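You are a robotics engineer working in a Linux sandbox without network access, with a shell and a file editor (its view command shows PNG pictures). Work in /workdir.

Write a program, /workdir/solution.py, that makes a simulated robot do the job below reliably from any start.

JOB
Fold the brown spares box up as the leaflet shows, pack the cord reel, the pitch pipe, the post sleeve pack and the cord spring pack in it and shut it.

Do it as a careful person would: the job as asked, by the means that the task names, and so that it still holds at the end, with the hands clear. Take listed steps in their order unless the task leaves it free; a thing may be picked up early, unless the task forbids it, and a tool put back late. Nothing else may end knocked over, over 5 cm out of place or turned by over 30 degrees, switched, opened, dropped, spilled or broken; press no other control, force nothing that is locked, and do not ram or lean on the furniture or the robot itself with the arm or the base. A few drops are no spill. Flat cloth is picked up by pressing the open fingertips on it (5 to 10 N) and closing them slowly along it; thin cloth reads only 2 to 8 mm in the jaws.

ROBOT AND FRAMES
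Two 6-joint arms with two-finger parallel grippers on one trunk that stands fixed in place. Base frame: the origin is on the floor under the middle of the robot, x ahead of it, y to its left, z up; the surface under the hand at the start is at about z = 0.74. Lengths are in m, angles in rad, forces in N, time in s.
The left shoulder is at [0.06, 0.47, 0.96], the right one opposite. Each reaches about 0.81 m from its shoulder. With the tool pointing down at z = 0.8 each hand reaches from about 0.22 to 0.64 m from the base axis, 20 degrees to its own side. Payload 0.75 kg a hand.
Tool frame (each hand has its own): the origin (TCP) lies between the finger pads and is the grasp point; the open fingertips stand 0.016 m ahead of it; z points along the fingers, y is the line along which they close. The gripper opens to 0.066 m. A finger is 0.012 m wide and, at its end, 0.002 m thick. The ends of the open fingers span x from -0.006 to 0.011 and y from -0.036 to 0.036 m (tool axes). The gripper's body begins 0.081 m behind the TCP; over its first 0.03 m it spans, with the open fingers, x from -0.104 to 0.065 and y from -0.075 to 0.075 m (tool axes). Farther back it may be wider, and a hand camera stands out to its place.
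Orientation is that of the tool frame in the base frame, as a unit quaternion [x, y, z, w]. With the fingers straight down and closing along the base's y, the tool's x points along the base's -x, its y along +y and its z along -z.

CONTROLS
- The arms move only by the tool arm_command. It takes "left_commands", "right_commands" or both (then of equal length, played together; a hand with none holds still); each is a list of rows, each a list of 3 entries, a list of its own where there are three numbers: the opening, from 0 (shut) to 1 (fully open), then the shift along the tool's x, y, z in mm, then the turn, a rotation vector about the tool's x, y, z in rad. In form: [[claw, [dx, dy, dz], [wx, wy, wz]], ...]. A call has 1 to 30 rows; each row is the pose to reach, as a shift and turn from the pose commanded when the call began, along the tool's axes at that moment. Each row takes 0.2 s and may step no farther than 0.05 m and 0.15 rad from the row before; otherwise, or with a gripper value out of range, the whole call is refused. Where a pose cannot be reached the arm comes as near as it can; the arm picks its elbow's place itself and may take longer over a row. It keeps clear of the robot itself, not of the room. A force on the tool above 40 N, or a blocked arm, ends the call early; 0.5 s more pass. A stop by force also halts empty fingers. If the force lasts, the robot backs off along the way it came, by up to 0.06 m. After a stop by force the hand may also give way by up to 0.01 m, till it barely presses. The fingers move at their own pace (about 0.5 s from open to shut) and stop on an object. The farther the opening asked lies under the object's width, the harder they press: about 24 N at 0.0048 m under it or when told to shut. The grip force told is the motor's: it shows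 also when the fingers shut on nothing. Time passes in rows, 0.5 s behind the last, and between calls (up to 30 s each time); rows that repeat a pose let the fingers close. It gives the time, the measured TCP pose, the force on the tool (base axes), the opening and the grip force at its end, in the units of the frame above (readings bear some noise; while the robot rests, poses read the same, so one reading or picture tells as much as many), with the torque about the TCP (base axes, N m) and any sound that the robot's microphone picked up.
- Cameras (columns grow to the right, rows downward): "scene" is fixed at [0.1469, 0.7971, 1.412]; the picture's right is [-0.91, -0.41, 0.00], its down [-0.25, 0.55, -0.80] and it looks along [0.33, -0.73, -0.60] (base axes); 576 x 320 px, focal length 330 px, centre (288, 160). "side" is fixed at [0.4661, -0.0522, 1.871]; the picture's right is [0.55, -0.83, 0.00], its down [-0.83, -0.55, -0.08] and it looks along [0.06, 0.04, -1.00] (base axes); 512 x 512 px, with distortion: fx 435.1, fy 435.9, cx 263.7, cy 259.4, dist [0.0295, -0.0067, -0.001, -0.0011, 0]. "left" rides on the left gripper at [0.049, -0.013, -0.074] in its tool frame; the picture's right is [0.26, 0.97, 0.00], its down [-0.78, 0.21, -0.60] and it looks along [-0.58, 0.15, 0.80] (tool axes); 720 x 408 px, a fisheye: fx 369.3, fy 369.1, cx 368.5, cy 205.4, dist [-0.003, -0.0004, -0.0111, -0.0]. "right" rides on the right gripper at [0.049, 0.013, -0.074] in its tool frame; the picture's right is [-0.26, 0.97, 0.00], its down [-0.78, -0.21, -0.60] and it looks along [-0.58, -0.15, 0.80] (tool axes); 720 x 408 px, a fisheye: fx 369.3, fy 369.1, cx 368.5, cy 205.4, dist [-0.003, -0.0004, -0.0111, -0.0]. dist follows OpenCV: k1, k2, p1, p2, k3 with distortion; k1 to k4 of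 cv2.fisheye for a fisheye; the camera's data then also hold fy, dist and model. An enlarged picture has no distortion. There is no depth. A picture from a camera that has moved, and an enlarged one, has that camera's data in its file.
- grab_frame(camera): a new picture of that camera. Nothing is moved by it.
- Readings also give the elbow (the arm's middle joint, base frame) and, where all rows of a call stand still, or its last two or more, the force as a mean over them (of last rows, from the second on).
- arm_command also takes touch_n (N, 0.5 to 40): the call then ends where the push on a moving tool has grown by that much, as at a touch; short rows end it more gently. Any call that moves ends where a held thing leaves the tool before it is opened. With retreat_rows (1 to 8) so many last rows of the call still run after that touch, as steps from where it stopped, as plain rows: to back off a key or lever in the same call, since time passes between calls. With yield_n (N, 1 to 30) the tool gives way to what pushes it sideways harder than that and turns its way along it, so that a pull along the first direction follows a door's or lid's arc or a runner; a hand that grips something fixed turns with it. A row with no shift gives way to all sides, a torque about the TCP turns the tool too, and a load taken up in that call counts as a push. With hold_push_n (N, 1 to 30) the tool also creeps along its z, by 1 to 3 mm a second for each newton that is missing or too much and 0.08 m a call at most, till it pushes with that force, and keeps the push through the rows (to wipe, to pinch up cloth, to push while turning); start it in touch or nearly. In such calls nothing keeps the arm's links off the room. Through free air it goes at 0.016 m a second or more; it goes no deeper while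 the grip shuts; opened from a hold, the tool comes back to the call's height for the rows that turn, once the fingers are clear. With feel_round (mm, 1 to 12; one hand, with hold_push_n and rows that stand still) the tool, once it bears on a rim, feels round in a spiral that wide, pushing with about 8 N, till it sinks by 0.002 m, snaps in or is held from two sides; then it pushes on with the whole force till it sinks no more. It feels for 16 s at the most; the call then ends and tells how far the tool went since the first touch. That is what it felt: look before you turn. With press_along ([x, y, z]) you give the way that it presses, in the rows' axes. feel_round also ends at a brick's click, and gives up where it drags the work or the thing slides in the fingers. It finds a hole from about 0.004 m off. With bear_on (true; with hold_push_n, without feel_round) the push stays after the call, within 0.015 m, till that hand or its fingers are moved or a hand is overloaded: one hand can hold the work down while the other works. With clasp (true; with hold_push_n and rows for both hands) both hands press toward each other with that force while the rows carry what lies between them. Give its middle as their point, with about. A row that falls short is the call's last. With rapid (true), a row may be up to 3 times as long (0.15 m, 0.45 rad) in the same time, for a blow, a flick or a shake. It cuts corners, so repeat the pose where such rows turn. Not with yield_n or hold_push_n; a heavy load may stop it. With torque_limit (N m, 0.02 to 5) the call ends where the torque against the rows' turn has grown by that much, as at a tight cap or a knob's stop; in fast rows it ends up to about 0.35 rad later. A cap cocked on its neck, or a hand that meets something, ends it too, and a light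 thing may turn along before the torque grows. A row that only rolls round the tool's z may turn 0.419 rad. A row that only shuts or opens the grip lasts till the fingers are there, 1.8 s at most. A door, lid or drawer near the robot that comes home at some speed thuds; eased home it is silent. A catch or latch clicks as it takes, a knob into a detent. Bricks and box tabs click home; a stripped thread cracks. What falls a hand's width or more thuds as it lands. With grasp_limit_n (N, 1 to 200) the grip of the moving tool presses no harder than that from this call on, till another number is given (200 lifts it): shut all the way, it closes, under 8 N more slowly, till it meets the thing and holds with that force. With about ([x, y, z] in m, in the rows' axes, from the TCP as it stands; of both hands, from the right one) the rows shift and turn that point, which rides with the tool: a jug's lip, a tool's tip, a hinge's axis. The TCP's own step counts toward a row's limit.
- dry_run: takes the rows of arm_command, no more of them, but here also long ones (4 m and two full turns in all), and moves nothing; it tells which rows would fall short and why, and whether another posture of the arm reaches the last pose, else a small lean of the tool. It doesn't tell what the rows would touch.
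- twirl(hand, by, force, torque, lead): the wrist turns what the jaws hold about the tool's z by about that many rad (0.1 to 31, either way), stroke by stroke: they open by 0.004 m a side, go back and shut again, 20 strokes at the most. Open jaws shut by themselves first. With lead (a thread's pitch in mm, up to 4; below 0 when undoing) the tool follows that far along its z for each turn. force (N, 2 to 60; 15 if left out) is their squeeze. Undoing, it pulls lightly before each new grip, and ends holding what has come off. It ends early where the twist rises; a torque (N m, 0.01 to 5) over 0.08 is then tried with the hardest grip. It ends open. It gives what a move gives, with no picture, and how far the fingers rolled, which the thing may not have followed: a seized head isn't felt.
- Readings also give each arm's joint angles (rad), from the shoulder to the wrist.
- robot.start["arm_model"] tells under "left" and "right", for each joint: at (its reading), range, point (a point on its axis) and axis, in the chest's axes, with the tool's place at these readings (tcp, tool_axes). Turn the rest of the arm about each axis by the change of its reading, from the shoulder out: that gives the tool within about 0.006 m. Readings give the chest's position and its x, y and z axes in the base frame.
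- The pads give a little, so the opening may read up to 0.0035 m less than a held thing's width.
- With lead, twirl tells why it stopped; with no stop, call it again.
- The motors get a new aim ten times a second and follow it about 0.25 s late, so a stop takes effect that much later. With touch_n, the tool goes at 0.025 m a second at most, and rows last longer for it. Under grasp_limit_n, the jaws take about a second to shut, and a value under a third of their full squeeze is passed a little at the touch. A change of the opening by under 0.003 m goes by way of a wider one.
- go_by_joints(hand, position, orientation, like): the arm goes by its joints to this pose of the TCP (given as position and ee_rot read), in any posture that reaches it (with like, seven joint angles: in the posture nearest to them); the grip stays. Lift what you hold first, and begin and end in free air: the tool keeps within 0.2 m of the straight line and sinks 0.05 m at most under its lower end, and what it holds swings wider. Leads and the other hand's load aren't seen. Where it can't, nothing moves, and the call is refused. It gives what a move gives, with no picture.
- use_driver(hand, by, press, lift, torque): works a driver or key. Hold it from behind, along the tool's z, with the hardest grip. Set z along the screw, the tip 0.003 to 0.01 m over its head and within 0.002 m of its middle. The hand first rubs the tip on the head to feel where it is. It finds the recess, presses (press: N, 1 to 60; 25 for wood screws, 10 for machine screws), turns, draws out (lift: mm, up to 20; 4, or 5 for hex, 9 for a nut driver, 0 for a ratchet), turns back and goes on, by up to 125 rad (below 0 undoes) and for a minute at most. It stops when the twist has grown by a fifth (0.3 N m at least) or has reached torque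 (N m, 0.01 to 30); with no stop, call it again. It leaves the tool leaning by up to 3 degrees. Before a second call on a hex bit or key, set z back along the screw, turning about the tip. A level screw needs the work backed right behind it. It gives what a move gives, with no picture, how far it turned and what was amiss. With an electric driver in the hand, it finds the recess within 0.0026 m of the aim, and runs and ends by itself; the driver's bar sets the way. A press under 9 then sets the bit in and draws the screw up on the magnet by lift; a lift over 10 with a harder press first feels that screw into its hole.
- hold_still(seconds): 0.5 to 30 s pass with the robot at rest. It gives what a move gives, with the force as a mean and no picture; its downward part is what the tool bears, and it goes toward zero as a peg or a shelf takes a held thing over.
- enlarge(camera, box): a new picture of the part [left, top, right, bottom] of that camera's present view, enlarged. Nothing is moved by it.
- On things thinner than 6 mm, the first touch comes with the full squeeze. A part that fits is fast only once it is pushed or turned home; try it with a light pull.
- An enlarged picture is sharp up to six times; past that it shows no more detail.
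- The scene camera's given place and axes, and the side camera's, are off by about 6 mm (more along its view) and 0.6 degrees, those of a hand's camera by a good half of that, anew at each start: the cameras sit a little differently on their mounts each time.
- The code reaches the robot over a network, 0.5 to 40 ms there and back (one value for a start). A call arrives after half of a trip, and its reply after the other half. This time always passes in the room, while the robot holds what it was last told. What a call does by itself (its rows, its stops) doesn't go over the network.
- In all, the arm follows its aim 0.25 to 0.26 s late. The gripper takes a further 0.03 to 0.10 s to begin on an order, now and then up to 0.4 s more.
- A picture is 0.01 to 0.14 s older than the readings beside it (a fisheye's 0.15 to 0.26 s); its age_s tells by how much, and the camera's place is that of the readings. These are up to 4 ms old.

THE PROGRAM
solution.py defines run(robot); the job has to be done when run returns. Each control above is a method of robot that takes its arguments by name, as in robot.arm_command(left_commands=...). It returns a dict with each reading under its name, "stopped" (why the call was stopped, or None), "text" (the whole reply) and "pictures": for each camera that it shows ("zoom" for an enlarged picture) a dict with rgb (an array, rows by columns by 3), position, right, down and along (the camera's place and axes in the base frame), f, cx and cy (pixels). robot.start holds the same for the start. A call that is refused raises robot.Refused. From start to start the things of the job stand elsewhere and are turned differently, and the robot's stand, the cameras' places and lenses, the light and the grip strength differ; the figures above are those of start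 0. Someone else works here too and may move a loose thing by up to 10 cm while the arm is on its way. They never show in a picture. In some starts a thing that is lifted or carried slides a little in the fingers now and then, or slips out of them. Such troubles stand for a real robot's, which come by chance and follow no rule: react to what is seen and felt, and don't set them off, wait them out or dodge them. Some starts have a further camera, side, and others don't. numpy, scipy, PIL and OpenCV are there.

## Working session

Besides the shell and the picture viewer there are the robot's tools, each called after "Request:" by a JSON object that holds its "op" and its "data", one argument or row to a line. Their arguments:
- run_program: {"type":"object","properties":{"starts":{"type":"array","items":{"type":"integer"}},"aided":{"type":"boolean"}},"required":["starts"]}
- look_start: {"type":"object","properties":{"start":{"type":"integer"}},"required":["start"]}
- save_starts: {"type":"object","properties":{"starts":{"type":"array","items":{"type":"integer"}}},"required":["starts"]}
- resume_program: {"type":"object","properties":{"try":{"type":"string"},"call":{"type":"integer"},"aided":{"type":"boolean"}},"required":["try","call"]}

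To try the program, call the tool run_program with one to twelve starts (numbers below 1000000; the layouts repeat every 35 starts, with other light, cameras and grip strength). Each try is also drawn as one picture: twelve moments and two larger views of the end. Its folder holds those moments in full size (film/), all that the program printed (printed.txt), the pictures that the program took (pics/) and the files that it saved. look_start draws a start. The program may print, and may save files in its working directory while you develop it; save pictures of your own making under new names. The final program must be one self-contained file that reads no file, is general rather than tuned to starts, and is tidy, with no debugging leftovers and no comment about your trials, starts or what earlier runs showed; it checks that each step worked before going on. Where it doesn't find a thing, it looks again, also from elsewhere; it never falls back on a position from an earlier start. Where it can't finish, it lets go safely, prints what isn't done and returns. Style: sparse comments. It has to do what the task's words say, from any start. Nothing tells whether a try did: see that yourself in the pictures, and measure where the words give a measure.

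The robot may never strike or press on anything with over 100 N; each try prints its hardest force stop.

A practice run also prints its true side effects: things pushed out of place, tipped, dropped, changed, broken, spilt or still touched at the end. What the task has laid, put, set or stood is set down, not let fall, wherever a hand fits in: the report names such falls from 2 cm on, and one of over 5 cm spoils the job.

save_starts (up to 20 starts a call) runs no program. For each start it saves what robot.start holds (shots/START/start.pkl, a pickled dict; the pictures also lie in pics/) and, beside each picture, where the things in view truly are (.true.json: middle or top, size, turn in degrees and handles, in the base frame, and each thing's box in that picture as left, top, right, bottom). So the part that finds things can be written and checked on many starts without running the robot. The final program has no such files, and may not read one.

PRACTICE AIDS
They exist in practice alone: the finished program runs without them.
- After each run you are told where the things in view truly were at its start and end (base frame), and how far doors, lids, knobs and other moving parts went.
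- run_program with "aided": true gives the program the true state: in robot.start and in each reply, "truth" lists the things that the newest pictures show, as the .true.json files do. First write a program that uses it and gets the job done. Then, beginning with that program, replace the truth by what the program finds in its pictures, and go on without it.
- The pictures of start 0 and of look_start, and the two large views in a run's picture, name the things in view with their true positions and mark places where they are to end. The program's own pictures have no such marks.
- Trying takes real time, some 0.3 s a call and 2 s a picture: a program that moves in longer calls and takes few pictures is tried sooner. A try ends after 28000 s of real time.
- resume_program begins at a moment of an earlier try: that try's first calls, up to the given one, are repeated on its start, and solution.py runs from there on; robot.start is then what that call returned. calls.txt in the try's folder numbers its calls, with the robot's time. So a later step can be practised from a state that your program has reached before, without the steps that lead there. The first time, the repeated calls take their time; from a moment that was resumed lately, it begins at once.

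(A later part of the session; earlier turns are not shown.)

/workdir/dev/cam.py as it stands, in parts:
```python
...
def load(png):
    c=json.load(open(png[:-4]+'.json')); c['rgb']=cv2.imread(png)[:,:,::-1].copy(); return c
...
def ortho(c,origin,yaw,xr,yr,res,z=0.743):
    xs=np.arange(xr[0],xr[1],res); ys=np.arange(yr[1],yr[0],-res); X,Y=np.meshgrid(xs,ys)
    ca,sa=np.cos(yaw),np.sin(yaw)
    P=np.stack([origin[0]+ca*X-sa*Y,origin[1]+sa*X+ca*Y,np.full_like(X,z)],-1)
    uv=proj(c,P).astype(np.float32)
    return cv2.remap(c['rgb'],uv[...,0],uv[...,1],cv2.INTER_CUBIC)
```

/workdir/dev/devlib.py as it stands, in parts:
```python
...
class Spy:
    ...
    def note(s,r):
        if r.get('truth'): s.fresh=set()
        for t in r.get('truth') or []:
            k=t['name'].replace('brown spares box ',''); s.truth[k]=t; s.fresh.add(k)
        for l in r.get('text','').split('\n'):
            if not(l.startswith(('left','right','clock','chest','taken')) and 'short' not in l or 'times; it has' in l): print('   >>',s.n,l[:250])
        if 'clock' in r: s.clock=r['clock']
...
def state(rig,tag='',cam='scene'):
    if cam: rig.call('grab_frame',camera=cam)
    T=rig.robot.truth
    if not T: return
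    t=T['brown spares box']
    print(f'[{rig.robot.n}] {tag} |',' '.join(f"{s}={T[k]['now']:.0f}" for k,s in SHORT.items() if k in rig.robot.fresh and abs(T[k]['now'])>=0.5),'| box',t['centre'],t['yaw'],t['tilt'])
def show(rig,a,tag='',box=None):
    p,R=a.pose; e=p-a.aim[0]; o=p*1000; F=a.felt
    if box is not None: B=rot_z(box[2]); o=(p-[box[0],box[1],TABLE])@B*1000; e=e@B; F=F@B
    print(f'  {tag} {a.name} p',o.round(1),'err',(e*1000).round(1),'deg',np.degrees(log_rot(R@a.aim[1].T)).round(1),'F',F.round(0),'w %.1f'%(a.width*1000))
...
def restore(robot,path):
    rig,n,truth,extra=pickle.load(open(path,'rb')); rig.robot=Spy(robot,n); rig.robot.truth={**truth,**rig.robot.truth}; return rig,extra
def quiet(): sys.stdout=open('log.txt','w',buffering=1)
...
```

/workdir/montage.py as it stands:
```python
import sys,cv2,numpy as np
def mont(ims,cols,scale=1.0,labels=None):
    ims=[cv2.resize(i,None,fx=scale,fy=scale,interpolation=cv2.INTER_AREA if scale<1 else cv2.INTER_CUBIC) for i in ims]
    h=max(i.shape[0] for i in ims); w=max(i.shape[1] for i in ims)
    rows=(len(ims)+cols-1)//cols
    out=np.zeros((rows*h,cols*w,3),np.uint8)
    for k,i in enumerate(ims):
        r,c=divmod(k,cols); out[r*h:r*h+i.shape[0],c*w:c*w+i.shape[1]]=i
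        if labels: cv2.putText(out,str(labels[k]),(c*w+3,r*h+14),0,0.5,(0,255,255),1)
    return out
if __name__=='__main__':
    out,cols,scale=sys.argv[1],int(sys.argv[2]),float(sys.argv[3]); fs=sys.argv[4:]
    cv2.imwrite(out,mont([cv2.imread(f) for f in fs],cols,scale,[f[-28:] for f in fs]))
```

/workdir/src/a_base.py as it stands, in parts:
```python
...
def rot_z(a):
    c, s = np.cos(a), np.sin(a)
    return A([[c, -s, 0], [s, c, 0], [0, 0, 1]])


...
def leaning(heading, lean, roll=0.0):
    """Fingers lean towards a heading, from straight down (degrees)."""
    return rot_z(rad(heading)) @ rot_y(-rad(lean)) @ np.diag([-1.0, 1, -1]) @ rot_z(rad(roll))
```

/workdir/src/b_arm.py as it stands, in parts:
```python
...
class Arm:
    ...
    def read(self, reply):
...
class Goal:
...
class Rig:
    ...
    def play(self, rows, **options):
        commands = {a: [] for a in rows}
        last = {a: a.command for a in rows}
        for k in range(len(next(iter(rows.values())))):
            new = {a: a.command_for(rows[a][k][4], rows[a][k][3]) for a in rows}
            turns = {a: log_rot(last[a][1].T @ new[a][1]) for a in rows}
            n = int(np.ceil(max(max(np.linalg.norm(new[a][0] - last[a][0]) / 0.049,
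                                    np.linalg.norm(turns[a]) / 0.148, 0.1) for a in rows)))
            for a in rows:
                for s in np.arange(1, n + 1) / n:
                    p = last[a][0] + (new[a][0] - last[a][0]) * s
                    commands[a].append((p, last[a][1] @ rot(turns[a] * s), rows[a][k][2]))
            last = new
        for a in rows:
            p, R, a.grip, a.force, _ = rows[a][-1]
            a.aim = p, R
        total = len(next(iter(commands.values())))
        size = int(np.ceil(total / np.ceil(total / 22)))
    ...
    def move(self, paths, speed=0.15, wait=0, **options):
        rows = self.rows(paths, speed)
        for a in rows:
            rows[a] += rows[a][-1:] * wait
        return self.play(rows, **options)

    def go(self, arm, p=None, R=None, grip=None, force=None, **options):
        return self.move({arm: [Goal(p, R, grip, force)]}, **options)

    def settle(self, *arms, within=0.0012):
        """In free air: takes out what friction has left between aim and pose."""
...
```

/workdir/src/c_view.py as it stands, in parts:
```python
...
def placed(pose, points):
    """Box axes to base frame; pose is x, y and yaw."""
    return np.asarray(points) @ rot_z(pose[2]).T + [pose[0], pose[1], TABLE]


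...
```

Request:
{"op": "run_program", "data": {
  "starts": [5],
  "aided": true
}}

```text
start 5: the program ran to its end; ended at 66 s after 61 calls; force stops 2, the hardest at 41 N; side effects: none; picture: runs/009_start5/film.png
truly, at the start (base frame, m): brown spares box middle [0.419, 0.119, 0.741], turned -172.0 degrees; cord reel middle [0.348, 0.378, 0.751], turned 176.0 degrees; brown spares box inside top [0.419, 0.117, 0.743], turned -172.0 degrees; pitch pipe middle [0.539, 0.362, 0.749], turned -23.0 degrees; post sleeve pack middle [0.317, -0.304, 0.75], turned -81.0 degrees; cord spring pack middle [0.388, -0.306, 0.749], turned -107.0 degrees; brown spares box right lid wing middle [0.34, -0.117, 0.741], turned to 0.0 degrees (shut 90.0, open 0.0); brown spares box right back ear middle [0.314, -0.009, 0.741], turned to 0.0 degrees (shut 90.0, open 0.0); brown spares box lid middle [0.45, -0.098, 0.741], turned to 0.0 degrees (shut 90.0, open 0.0); brown spares box back wall middle [0.435, 0.008, 0.741], turned to -0.0 degrees (shut 90.0, open 0.0); brown spares box front wall middle [0.403, 0.23, 0.741], turned to -0.0 degrees (shut 90.0, open 0.0); brown spares box wall top middle [0.398, 0.259, 0.741], turned to -0.0 degrees (shut 90.0, open 0.0); brown spares box right front ear middle [0.282, 0.213, 0.741], turned to -0.0 degrees (shut 90.0, open 0.0); brown spares box inner wall middle [0.394, 0.287, 0.741], turned to -0.0 degrees (shut 90.0, open 0.0); brown spares box lid flap middle [0.465, -0.199, 0.741], turned to 0.0 degrees (shut 90.0, open 0.0); brown spares box right side middle [0.298, 0.102, 0.741], turned to 0.0 degrees (shut 90.0, open 0.0)
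truly, at the end (base frame, m): brown spares box middle [0.419, 0.119, 0.741], turned -172.0 degrees; cord reel middle [0.348, 0.378, 0.751], turned 176.0 degrees; brown spares box inside top [0.419, 0.117, 0.743], turned -172.0 degrees; pitch pipe middle [0.539, 0.362, 0.749], turned -23.0 degrees; post sleeve pack middle [0.317, -0.304, 0.75], turned -81.0 degrees; cord spring pack middle [0.388, -0.306, 0.749], turned -107.0 degrees; brown spares box lid flap middle [0.465, -0.199, 0.741], turned to 0.0 degrees (shut 90.0, open 0.0); brown spares box inner wall middle [0.394, 0.287, 0.741], turned to -0.0 degrees (shut 90.0, open 0.0); brown spares box left front ear middle [0.523, 0.248, 0.741], turned to -0.0 degrees (shut 90.0, open 0.0); brown spares box wall top middle [0.398, 0.259, 0.741], turned to -0.0 degrees (shut 90.0, open 0.0); brown spares box left lid wing middle [0.561, -0.085, 0.741], turned to 0.0 degrees (shut 90.0, open 0.0); brown spares box lid middle [0.45, -0.098, 0.741], turned to 0.0 degrees (shut 90.0, open 0.0); brown spares box front wall middle [0.403, 0.23, 0.741], turned to -0.0 degrees (shut 90.0, open 0.0); brown spares box right lid wing middle [0.34, -0.117, 0.741], turned to 0.0 degrees (shut 90.0, open 0.0); brown spares box right front ear middle [0.282, 0.213, 0.741], turned to -0.0 degrees (shut 90.0, open 0.0); brown spares box left side middle [0.54, 0.137, 0.741], turned to 0.0 degrees (shut 90.0, open 0.0)
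truly, parts that move: brown spares box right lid wing turns from 90 (shut) to 0 (open) degrees: 0 at the start, 0 to 0 on the way, 0 at the end; brown spares box right back ear turns from 90 (shut) to 0 (open) degrees: 0 at the start, 0 to 0 on the way, 0 at the end; brown spares box lid turns from 90 (shut) to 0 (open) degrees: 0 at the start, 0 to 0 on the way, 0 at the end; brown spares box back wall turns from 90 (shut) to 0 (open) degrees: -0 at the start, -0 to -0 on the way, -0 at the end; brown spares box front wall turns from 90 (shut) to 0 (open) degrees: -0 at the start, -0 to -0 on the way, -0 at the end; brown spares box wall top turns from 90 (shut) to 0 (open) degrees: -0 at the start, -0 to -0 on the way, -0 at the end; brown spares box right front ear turns from 90 (shut) to 0 (open) degrees: -0 at the start, -0 to -0 on the way, -0 at the end; brown spares box inner wall turns from 90 (shut) to 0 (open) degrees: -0 at the start, -0 to -0 on the way, -0 at the end
```

```bash
cd /workdir; d=$(ls -d runs/* | tail -1); cat $d/log.txt
```

```text
cal (array([ 0.4169,  0.1211, -2.9941]), np.float64(0.1466193936071734), [124, 116, 145, 161, 163, 161, 142, 161, 157, 160, 90, 99, 221, 214]) [ 0.419   0.119  -2.9978] 2.1504452228546143
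[ 13.7  -3.1   5.3 -20.3  11.4  39.7   0.1   0.3  -2.    1.6   2.1   2.6  -7.4   0.3  -4.8   1.4]
[ -4.7  -2.9   2.7  36.4  -6.  -21.7   0.2  -0.5   3.2  -3.3  -0.8  -0.6  -1.   10.8   0.4  -0.8]
saved cal at call 21
   left p [468.2 415.7 798.2] err [-1.8 -4.3 -1.8] deg [-0.4  0.1 -0.3] F [-8.  1.  1.] w 0.0
   left p [467.4 416.9 750.1] err [-2.6 -3.1  0.1] deg [-0.3  0.5 -0.2] F [ 1. -0.  3.] w 0.0
  settled left p [470.5 420.1 749.3] err [ 0.5  0.1 -0.7] deg [ 0.  -0.  -0.1] F [ 5. -0. -4.] w 0.0
  0.005 left p [470.1 420.1 744.2] err [ 0.1  0.1 -0.8] deg [-0.1 -0.1 -0.1] F [2. 0. 2.] w 0.0
  0.002 left p [470.  420.1 740.6] err [ 0.   0.1 -1.4] deg [-0.1 -0.1 -0.1] F [2. 1. 3.] w 0.0
  0 left p [470.1 420.2 740.1] err [0.1 0.2 0.1] deg [-0.1 -0.3 -0. ] F [-0.  0.  9.] w 0.0
  -0.002 left p [470.3 420.1 740. ] err [0.3 0.1 2. ] deg [-0.1 -0.3 -0. ] F [-2.  1. 14.] w 0.0
  -0.004 left p [470.3 420.1 740. ] err [0.3 0.1 4. ] deg [-0.1 -0.3 -0. ] F [-7.  1. 14.] w 0.0
  [0, 0, -5] left p [470.4 420.2 739.8] err [0.4 0.2 3.8] deg [-0.1 -0.4 -0. ] F [-3.  1. 23.] w 0.0
  [0, 0, -10] left p [470.4 420.2 739.8] err [0.4 0.2 3.8] deg [-0.1 -0.4 -0. ] F [-4.  1. 26.] w 0.0
  [0, 0, -20] left p [470.5 420.2 739.7] err [0.5 0.2 3.7] deg [ 0.1 -0.4 -0. ] F [-1. -0. 35.] w 0.0
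   >> 35 stops so far: 1, the hardest at 41 N
   >> 35 stopped in row 3 (left hand): the force on the tool passed its limit at 41 N (the readings are from after the stop); the commanded pose is now the measured one
  [6, 0, -20] left p [470.5 420.2 740.3] err [0. 0. 0.] deg [0. 0. 0.] F [-2.  2.  2.] w 0.4
   >> 36 stops so far: 1, the hardest at 41 N
  [-6, 0, -20] left p [470.4 421.5 740. ] err [-0.   1.3 -0.3] deg [0.5 0.  0.1] F [21. -4. 19.] w 0.6
   >> 37 stops so far: 1, the hardest at 41 N
  [0, 6, -20] left p [470.6 421.8 739.9] err [ 0.1  1.5 -0.4] deg [ 0.6 -0.2  0.1] F [ 7. -9. 22.] w 0.6
   >> 38 stops so far: 1, the hardest at 41 N
  [0, -6, -20] left p [470.7 421.4 740.1] err [ 0.2  1.1 -0.2] deg [ 0.5 -0.4  0.1] F [ 6.  5. 22.] w 0.6
   >> 39 stops so far: 1, the hardest at 41 N
  [0, 0, -20] left p [470.6 421.6 740. ] err [ 0.1  1.3 -0.3] deg [ 0.5 -0.4  0.1] F [ 6. -4. 20.] w 0.6
   >> 40 stops so far: 1, the hardest at 41 N
  [0, 0, 0] left p [470.8 423.4 740.4] err [0.4 3.2 0.1] deg [ 0.7 -0.4  0. ] F [-4.  0.  1.] w 0.0
   >> 41 stops so far: 1, the hardest at 41 N
   >> 42 stops so far: 1, the hardest at 41 N
   right p [ 541.3 -301.   792.5] err [-8.7 -1.  -7.5] deg [-0.1  1.4  0.3] F [-6. -2.  2.] w 0.0
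   >> 43 stops so far: 1, the hardest at 41 N
   right p [ 544.6 -301.8  744.9] err [-5.4 -1.8 -5.1] deg [-0.3  1.3 -0.3] F [-10.  -4.   9.] w 0.0
   >> 44 stops so far: 1, the hardest at 41 N
   >> 45 stops so far: 1, the hardest at 41 N
   >> 46 stops so far: 1, the hardest at 41 N
  settled right p [ 551.3 -300.7  749.2] err [ 1.3 -0.7 -0.8] deg [-0.3 -0.3 -0.3] F [ 5.  1. -4.] w 0.0
   >> 47 stops so far: 1, the hardest at 41 N
  0.005 right p [ 549.4 -301.3  744.6] err [-0.6 -1.3 -0.4] deg [-0.6  0.1 -0.1] F [-5. -1.  6.] w 0.0
   >> 48 stops so far: 1, the hardest at 41 N
  0.002 right p [ 549.6 -301.2  744.4] err [-0.4 -1.2  2.4] deg [-0.9  0.   0.3] F [-14.  -2.  13.] w 0.0
   >> 49 stops so far: 1, the hardest at 41 N
  0 right p [ 550.8 -301.4  744.5] err [ 0.8 -1.4  4.5] deg [-0.8 -0.4 -0.3] F [-16.  -4.  15.] w 0.0
   >> 50 stops so far: 1, the hardest at 41 N
  -0.002 right p [ 551.7 -301.3  744.5] err [ 1.7 -1.3  6.5] deg [-0.9 -0.6 -0.2] F [-16.  -3.  19.] w 0.0
   >> 51 stops so far: 1, the hardest at 41 N
  -0.004 right p [ 552.1 -301.3  744.4] err [ 2.1 -1.3  8.4] deg [-0.9 -0.6 -0.2] F [-19.  -4.  22.] w 0.0
   >> 52 stops so far: 1, the hardest at 41 N
  [0, 0, -5] right p [ 552.2 -301.3  744.3] err [ 2.2 -1.3  8.3] deg [-0.9 -0.8 -0.4] F [-15.  -6.  26.] w 0.0
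   >> 53 stops so far: 1, the hardest at 41 N
  [0, 0, -10] right p [ 552.  -301.4  744.3] err [ 2.  -1.4  8.3] deg [-0.9 -0.7 -0.4] F [-14.  -5.  28.] w 0.0
   >> 54 stops so far: 1, the hardest at 41 N
  [0, 0, -20] right p [ 552.  -301.2  744.4] err [ 2.  -1.2  8.4] deg [-0.9 -0.7 -0.4] F [-6. -4. 35.] w 0.0
   >> 55 stops so far: 1, the hardest at 41 N
  [6, 0, -20] right p [ 552.  -301.4  744.3] err [ 2.  -1.4  8.3] deg [-1.  -0.6 -0.2] F [-15.  -3.  33.] w 0.0
   >> 56 stops so far: 1, the hardest at 41 N
  [-6, 0, -20] right p [ 552.3 -300.7  744.7] err [ 2.3 -0.7  8.7] deg [-1.  -0.7 -0.1] F [ 3. -4. 35.] w 0.0
   >> 57 stops so far: 1, the hardest at 41 N
  [0, 6, -20] right p [ 551.9 -301.4  744.2] err [ 1.9 -1.4  8.2] deg [-1.1 -0.7 -0.1] F [-11. -12.  37.] w 0.0
   >> 58 stops so far: 2, the hardest at 41 N
   >> 58 stopped in row 1 (right hand): the force on the tool passed its limit at 40 N (the readings are from after the stop); the commanded pose is now the measured one
  [0, -6, -20] right p [ 552.7 -303.3  744.7] err [0. 0. 0.] deg [0. 0. 0.] F [ 1.  0. -0.] w 0.0
   >> 59 stops so far: 2, the hardest at 41 N
  [0, 0, -20] right p [ 552.5 -302.9  744.5] err [-0.2  0.4 -0.2] deg [-0.3 -0.1  0.4] F [ 6. -2. 12.] w 0.0
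   >> 60 stops so far: 2, the hardest at 41 N
  [0, 0, 0] right p [ 552.7 -302.5  744.6] err [-0.   0.8 -0.1] deg [-0.4 -0.   0.6] F [ 1. -0.  0.] w 0.1
   >> 61 stops so far: 2, the hardest at 41 N
```

```bash
cd /workdir; python3 - <<'E'
s=open('src/b_arm.py').read()
s=s.replace("""                for a in rows:
                    a.command = a.told""","""                for a in self.arms:
                    a.command = a.told""")
open('src/b_arm.py','w').write(s)
s=open('dev/devlib.py').read()
s=s.replace("'clock','chest','taken')","'clock','chest','taken','stops so far')")
open('dev/devlib.py','w').write(s)
E
cat > solution.py <<'E'
import sys; sys.path.insert(0,'/workdir/dev')
from devlib import *
def run(robot):
    quiet(); rig,ex_=restore(robot,'/workdir/runs/009_start5/cal.pkl'); box=ex_['box']; L,R=rig.arms
    W=lambda x,y,z:placed(box,A([x,y,z])*MM); B=rot_z(box[2]); yaw=np.degrees(box[2])
    RR=leaning(yaw-90,45,90)
    rig.move({L:[Goal(W(0,150,60),leaning(-55,30)),Goal(W(0,150,12))],R:[Goal(W(0,352,60),RR),Goal(W(0,352,10))]})
    rig.settle(L,R); show(rig,L,'',box); show(rig,R,'',box)
    rig.move({L:[Goal(W(0,150,5),force=-Z*6)],R:[Goal(W(0,352,1))]},speed=0.03); show(rig,L,'',box); show(rig,R,'',box)
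    rig.go(R,W(0,342,1.5),force=B@[0,-4,0],speed=0.02); show(rig,R,'',box); state(rig,'at edge','right')
    for a in (5,10,15,20,30,45,60,75,90):
        c,s=np.cos(rad(a)),np.sin(rad(a))
        rig.go(R,W(0,300.5+41*c,1.5+41*s),force=B@[0,-4*c,-4*s],speed=0.02); show(rig,R,a,box); state(rig,a,'right')
    rig.go(R,W(0,310,70),force=0*Z); state(rig,'released','right')
E
```

```text
(no output)
```

Request:
{"op": "resume_program", "data": {
  "try": "009_start5",
  "call": 21,
  "aided": true
}}

```text
start 5: the program ran to its end; ended at 38 s after 27 calls; force stops 0; side effects: spares box lid is still touched; picture: runs/010_start5/film.png
truly, at the start (base frame, m): brown spares box middle [0.419, 0.119, 0.741], turned -172.0 degrees; cord reel middle [0.348, 0.378, 0.751], turned 176.0 degrees; brown spares box inside top [0.419, 0.117, 0.743], turned -172.0 degrees; pitch pipe middle [0.539, 0.362, 0.749], turned -23.0 degrees; post sleeve pack middle [0.317, -0.304, 0.75], turned -81.0 degrees; cord spring pack middle [0.388, -0.306, 0.749], turned -107.0 degrees; brown spares box right lid wing middle [0.34, -0.117, 0.741], turned to 0.0 degrees (shut 90.0, open 0.0); brown spares box right back ear middle [0.314, -0.009, 0.741], turned to 0.0 degrees (shut 90.0, open 0.0); brown spares box lid middle [0.45, -0.098, 0.741], turned to 0.0 degrees (shut 90.0, open 0.0); brown spares box back wall middle [0.435, 0.008, 0.741], turned to -0.0 degrees (shut 90.0, open 0.0); brown spares box front wall middle [0.403, 0.23, 0.741], turned to -0.0 degrees (shut 90.0, open 0.0); brown spares box wall top middle [0.398, 0.259, 0.741], turned to -0.0 degrees (shut 90.0, open 0.0); brown spares box right front ear middle [0.282, 0.213, 0.741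], turned to -0.0 degrees (shut 90.0, open 0.0); brown spares box inner wall middle [0.394, 0.287, 0.741], turned to -0.0 degrees (shut 90.0, open 0.0); brown spares box lid flap middle [0.465, -0.199, 0.741], turned to 0.0 degrees (shut 90.0, open 0.0); brown spares box right side middle [0.298, 0.102, 0.741], turned to 0.0 degrees (shut 90.0, open 0.0)
truly, at the end (base frame, m): brown spares box middle [0.419, 0.121, 0.742], turned -171.0 degrees; cord reel middle [0.348, 0.378, 0.751], turned 176.0 degrees; brown spares box inside top [0.419, 0.12, 0.743], turned -171.0 degrees; pitch pipe middle [0.539, 0.362, 0.749], turned -23.0 degrees; post sleeve pack middle [0.317, -0.304, 0.75], turned -81.0 degrees; cord spring pack middle [0.388, -0.306, 0.749], turned -107.0 degrees; brown spares box back wall middle [0.436, 0.01, 0.741], turned to -0.1 degrees (shut 90.0, open 0.0); brown spares box lid flap middle [0.468, -0.196, 0.747], turned to 16.3 degrees (shut 90.0, open 0.0); brown spares box lid middle [0.452, -0.095, 0.741], turned to 0.1 degrees (shut 90.0, open 0.0); brown spares box right back ear middle [0.315, -0.008, 0.742], turned to 0.0 degrees (shut 90.0, open 0.0); brown spares box left back ear middle [0.557, 0.029, 0.742], turned to 0.0 degrees (shut 90.0, open 0.0); brown spares box right lid wing middle [0.342, -0.116, 0.742], turned to 0.1 degrees (shut 90.0, open 0.0); brown spares box left lid wing middle [0.563, -0.082, 0.742], turned to 0.1 degrees (shut 90.0, open 0.0); brown spares box right side middle [0.298, 0.103, 0.742], turned to 0.0 degrees (shut 90.0, open 0.0); brown spares box left side middle [0.54, 0.14, 0.742], turned to 0.0 degrees (shut 90.0, open 0.0); brown spares box front wall middle [0.402, 0.232, 0.741], turned to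 0.0 degrees (shut 90.0, open 0.0)
truly, parts that move: brown spares box right lid wing turns from 90 (shut) to 0 (open) degrees: 0 at the start, 0 to 0.1 on the way, 0.1 at the end; brown spares box right back ear turns from 90 (shut) to 0 (open) degrees: 0 at the start, 0 to 0 on the way, 0 at the end; brown spares box lid turns from 90 (shut) to 0 (open) degrees: 0 at the start, 0 to 5.7 on the way, 0.1 at the end; brown spares box back wall turns from 90 (shut) to 0 (open) degrees: -0 at the start, -0.2 to -0 on the way, -0.1 at the end; brown spares box front wall turns from 90 (shut) to 0 (open) degrees: -0 at the start, -0 to -0 on the way, 0 at the end; brown spares box wall top turns from 90 (shut) to 0 (open) degrees: -0 at the start, -0 to -0 on the way, -0 at the end; brown spares box right front ear turns from 90 (shut) to 0 (open) degrees: -0 at the start, -0 to -0 on the way, -0 at the end; brown spares box inner wall turns from 90 (shut) to 0 (open) degrees: -0 at the start, -0 to -0 on the way, -0 at the end
```

```bash
cd /workdir; d=$(ls -d runs/* | tail -1); cat $d/log.txt;  python3 montage.py v/m.png 4 0.6 $(ls $d/pics/*right.png | tail -11)
```

```text
   left p [  1.1 148.7   8.5] err [ 1.1 -1.3 -3.5] deg [ 0.4  0.3 -0.1] F [ 1. -1. -5.] w 0.0
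   right p [  0.4 353.2   8.1] err [ 0.4  1.2 -1.9] deg [-0.2  0.3 -0.3] F [ 2.  1. -3.] w 0.0
   left p [ -0.2 149.6   7.8] err [-0.2 -0.4  2.8] deg [ 0.   0.1 -0. ] F [ 4. -6.  9.] w 0.0
   right p [  0.1 352.2   2. ] err [0.1 0.2 1. ] deg [ 0.2 -0.2 -0. ] F [7. 1. 4.] w 0.0
   right p [  0.7 342.1   1.5] err [ 0.7  0.1 -0. ] deg [0.2 0.2 0. ] F [10.  6.  4.] w 0.0
[28] at edge |  | box [0.418, 0.12, 0.741] -172.0 0
  5 right p [  0.9 342.1   2.4] err [ 0.9  0.8 -2.7] deg [-0.2  0.6 -0.3] F [-4.  6. -5.] w 0.0
[30] 5 | FL=0 | box [0.418, 0.12, 0.741] -172.0 0
  10 right p [  0.7 342.1   5.6] err [ 0.7  1.2 -3.1] deg [-0.   0.3 -0. ] F [-9.  5. -7.] w 0.0
[32] 10 | LID=1 FL=1 | box [0.418, 0.12, 0.741] -172.0 0
  15 right p [  0.6 342.1   8.4] err [ 0.6  2.  -3.7] deg [-0.   0.2 -0.1] F [-8.  5. -7.] w 0.0
[34] 15 | LID=2 FL=1 | box [0.418, 0.12, 0.741] -172.0 0
  20 right p [  0.6 341.8  11.8] err [ 0.6  2.8 -3.7] deg [-0.   0.1 -0. ] F [-8.  6. -7.] w 0.0
[36] 20 | LID=3 FL=2 | box [0.418, 0.12, 0.741] -172.0 0
  30 right p [  0.9 341.7  16.9] err [ 0.9  5.6 -5.1] deg [-0.4  0.2 -0. ] F [-10.   6.  -6.] w 0.0
[38] 30 | LID=4 FL=3 | box [0.418, 0.12, 0.741] -172.0 0
  45 right p [  0.5 340.4  24. ] err [ 0.5 10.9 -6.4] deg [-0.8  0.3 -0.2] F [-8.  9. -4.] w 0.0
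[40] 45 | LID=6 FL=5 | box [0.418, 0.12, 0.741] -172.0 0
  60 right p [ -0.2 339.1  28.7] err [-0.2 18.1 -8.3] deg [-1.1  0.3 -0.6] F [-2. 13. -3.] w 0.0
[42] 60 | LID=6 FL=10 | box [0.418, 0.12, 0.741] -171.0 0
  75 right p [  2.7 315.9  33.5] err [ 2.7  4.8 -7.6] deg [-0.9  0.3  0. ] F [ 2. -1. -4.] w 0.0
[44] 75 | FL=16 | box [0.419, 0.121, 0.742] -171.0 0
  90 right p [  3.5 303.9  35.9] err [ 3.5  3.4 -6.6] deg [-0.8  0.7  0. ] F [ 2.  1. -2.] w 0.0
[46] 90 | FL=16 | box [0.419, 0.121, 0.742] -171.0 0
[48] released | FL=16 | box [0.419, 0.121, 0.742] -171.0 0
```

View /workdir/v/m.png

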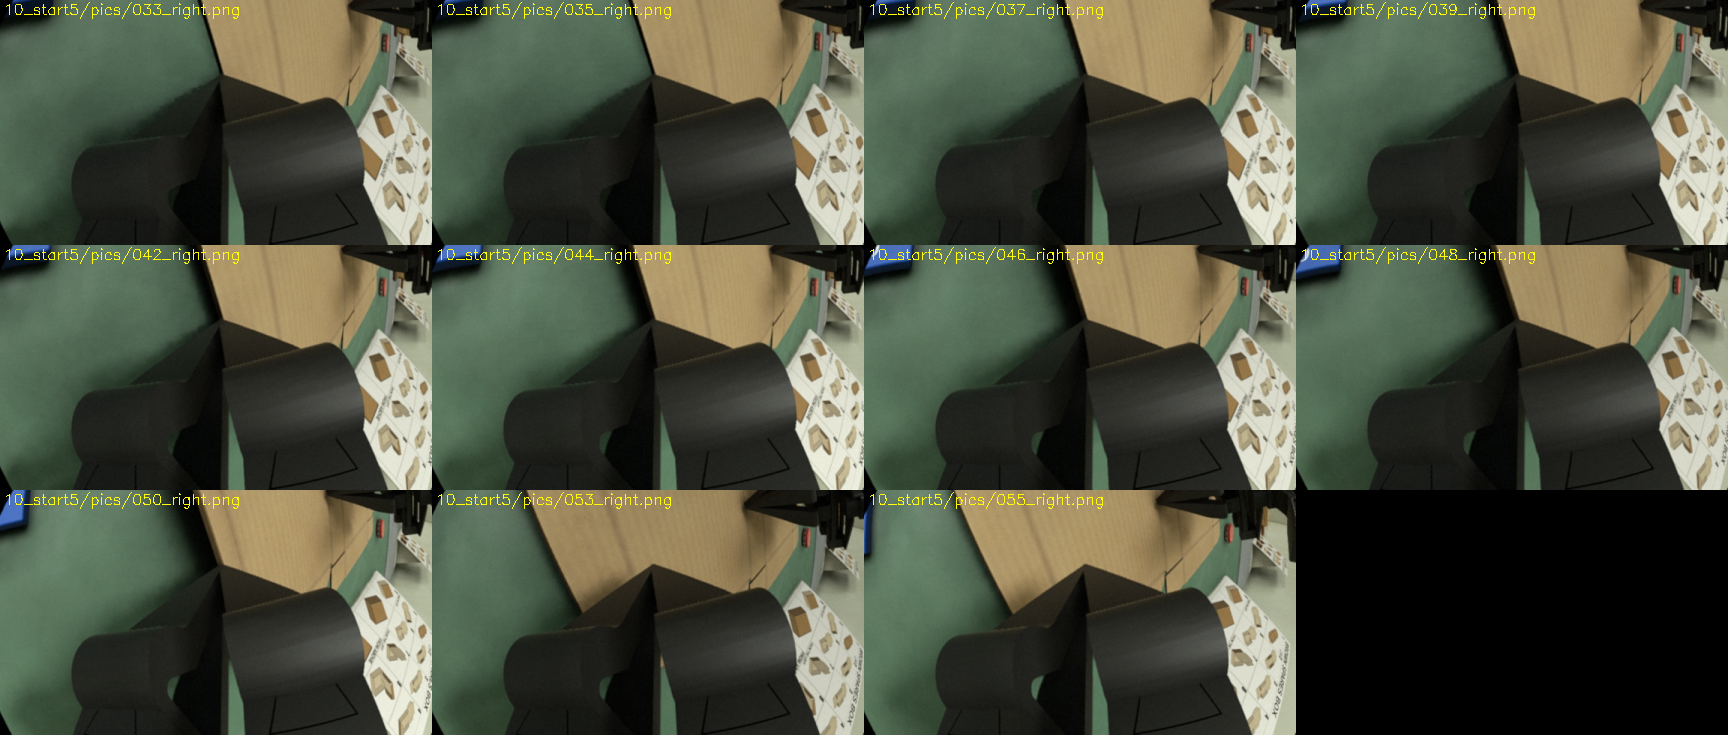

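```bash
cd /workdir; python3 - <<'E'
import sys; sys.path.insert(0,'/workdir/dev'); sys.path.insert(0,'/workdir')
from cam import *
import montage
ims=[]
for s,cn in ((5,'side'),(1,'side'),(2,'side'),(0,'side'),(10,'side'),(12,'side'),(7,'scene'),(11,'scene'),(10,'scene')):
    c=load(f'/workdir/shots/{s}/pics/000_{cn}.png'); print(s,c['position'])
    o=ortho(c,(0,0),-np.pi/2,(-0.65,0.65),(-0.25,0.35),0.002,z=0.833)[:,:,::-1].copy()
    o=cv2.convertScaleAbs(o,alpha=1.5)
    for x in np.arange(-0.2,0.31,0.05):
        r=int((0.35-x)/0.002)
        for y in np.arange(-0.6,0.61,0.1): cv2.circle(o,(int((0.65-y)/0.002),r),1,(0,0,255) if abs(x-0.15)<0.01 or abs(y)<0.01 else (255,0,0),-1)
    ims.append(o)
cv2.imwrite('/workdir/v/m.png',montage.mont(ims,3,1.0))
E
```

```text
5 [0.2258, 0.0108, 1.7757]
1 [0.2315, 0.0759, 1.8478]
2 [0.4579, 0.0175, 1.8181]
0 [0.4661, -0.0522, 1.871]
10 [-0.1304, -0.0834, 2.147]
12 [0.5507, -0.0369, 1.8474]
7 [0.5799, 0.604, 1.5698]
11 [0.7554, 0.5723, 1.5939]
10 [-0.2328, 0.7446, 1.8863]
```

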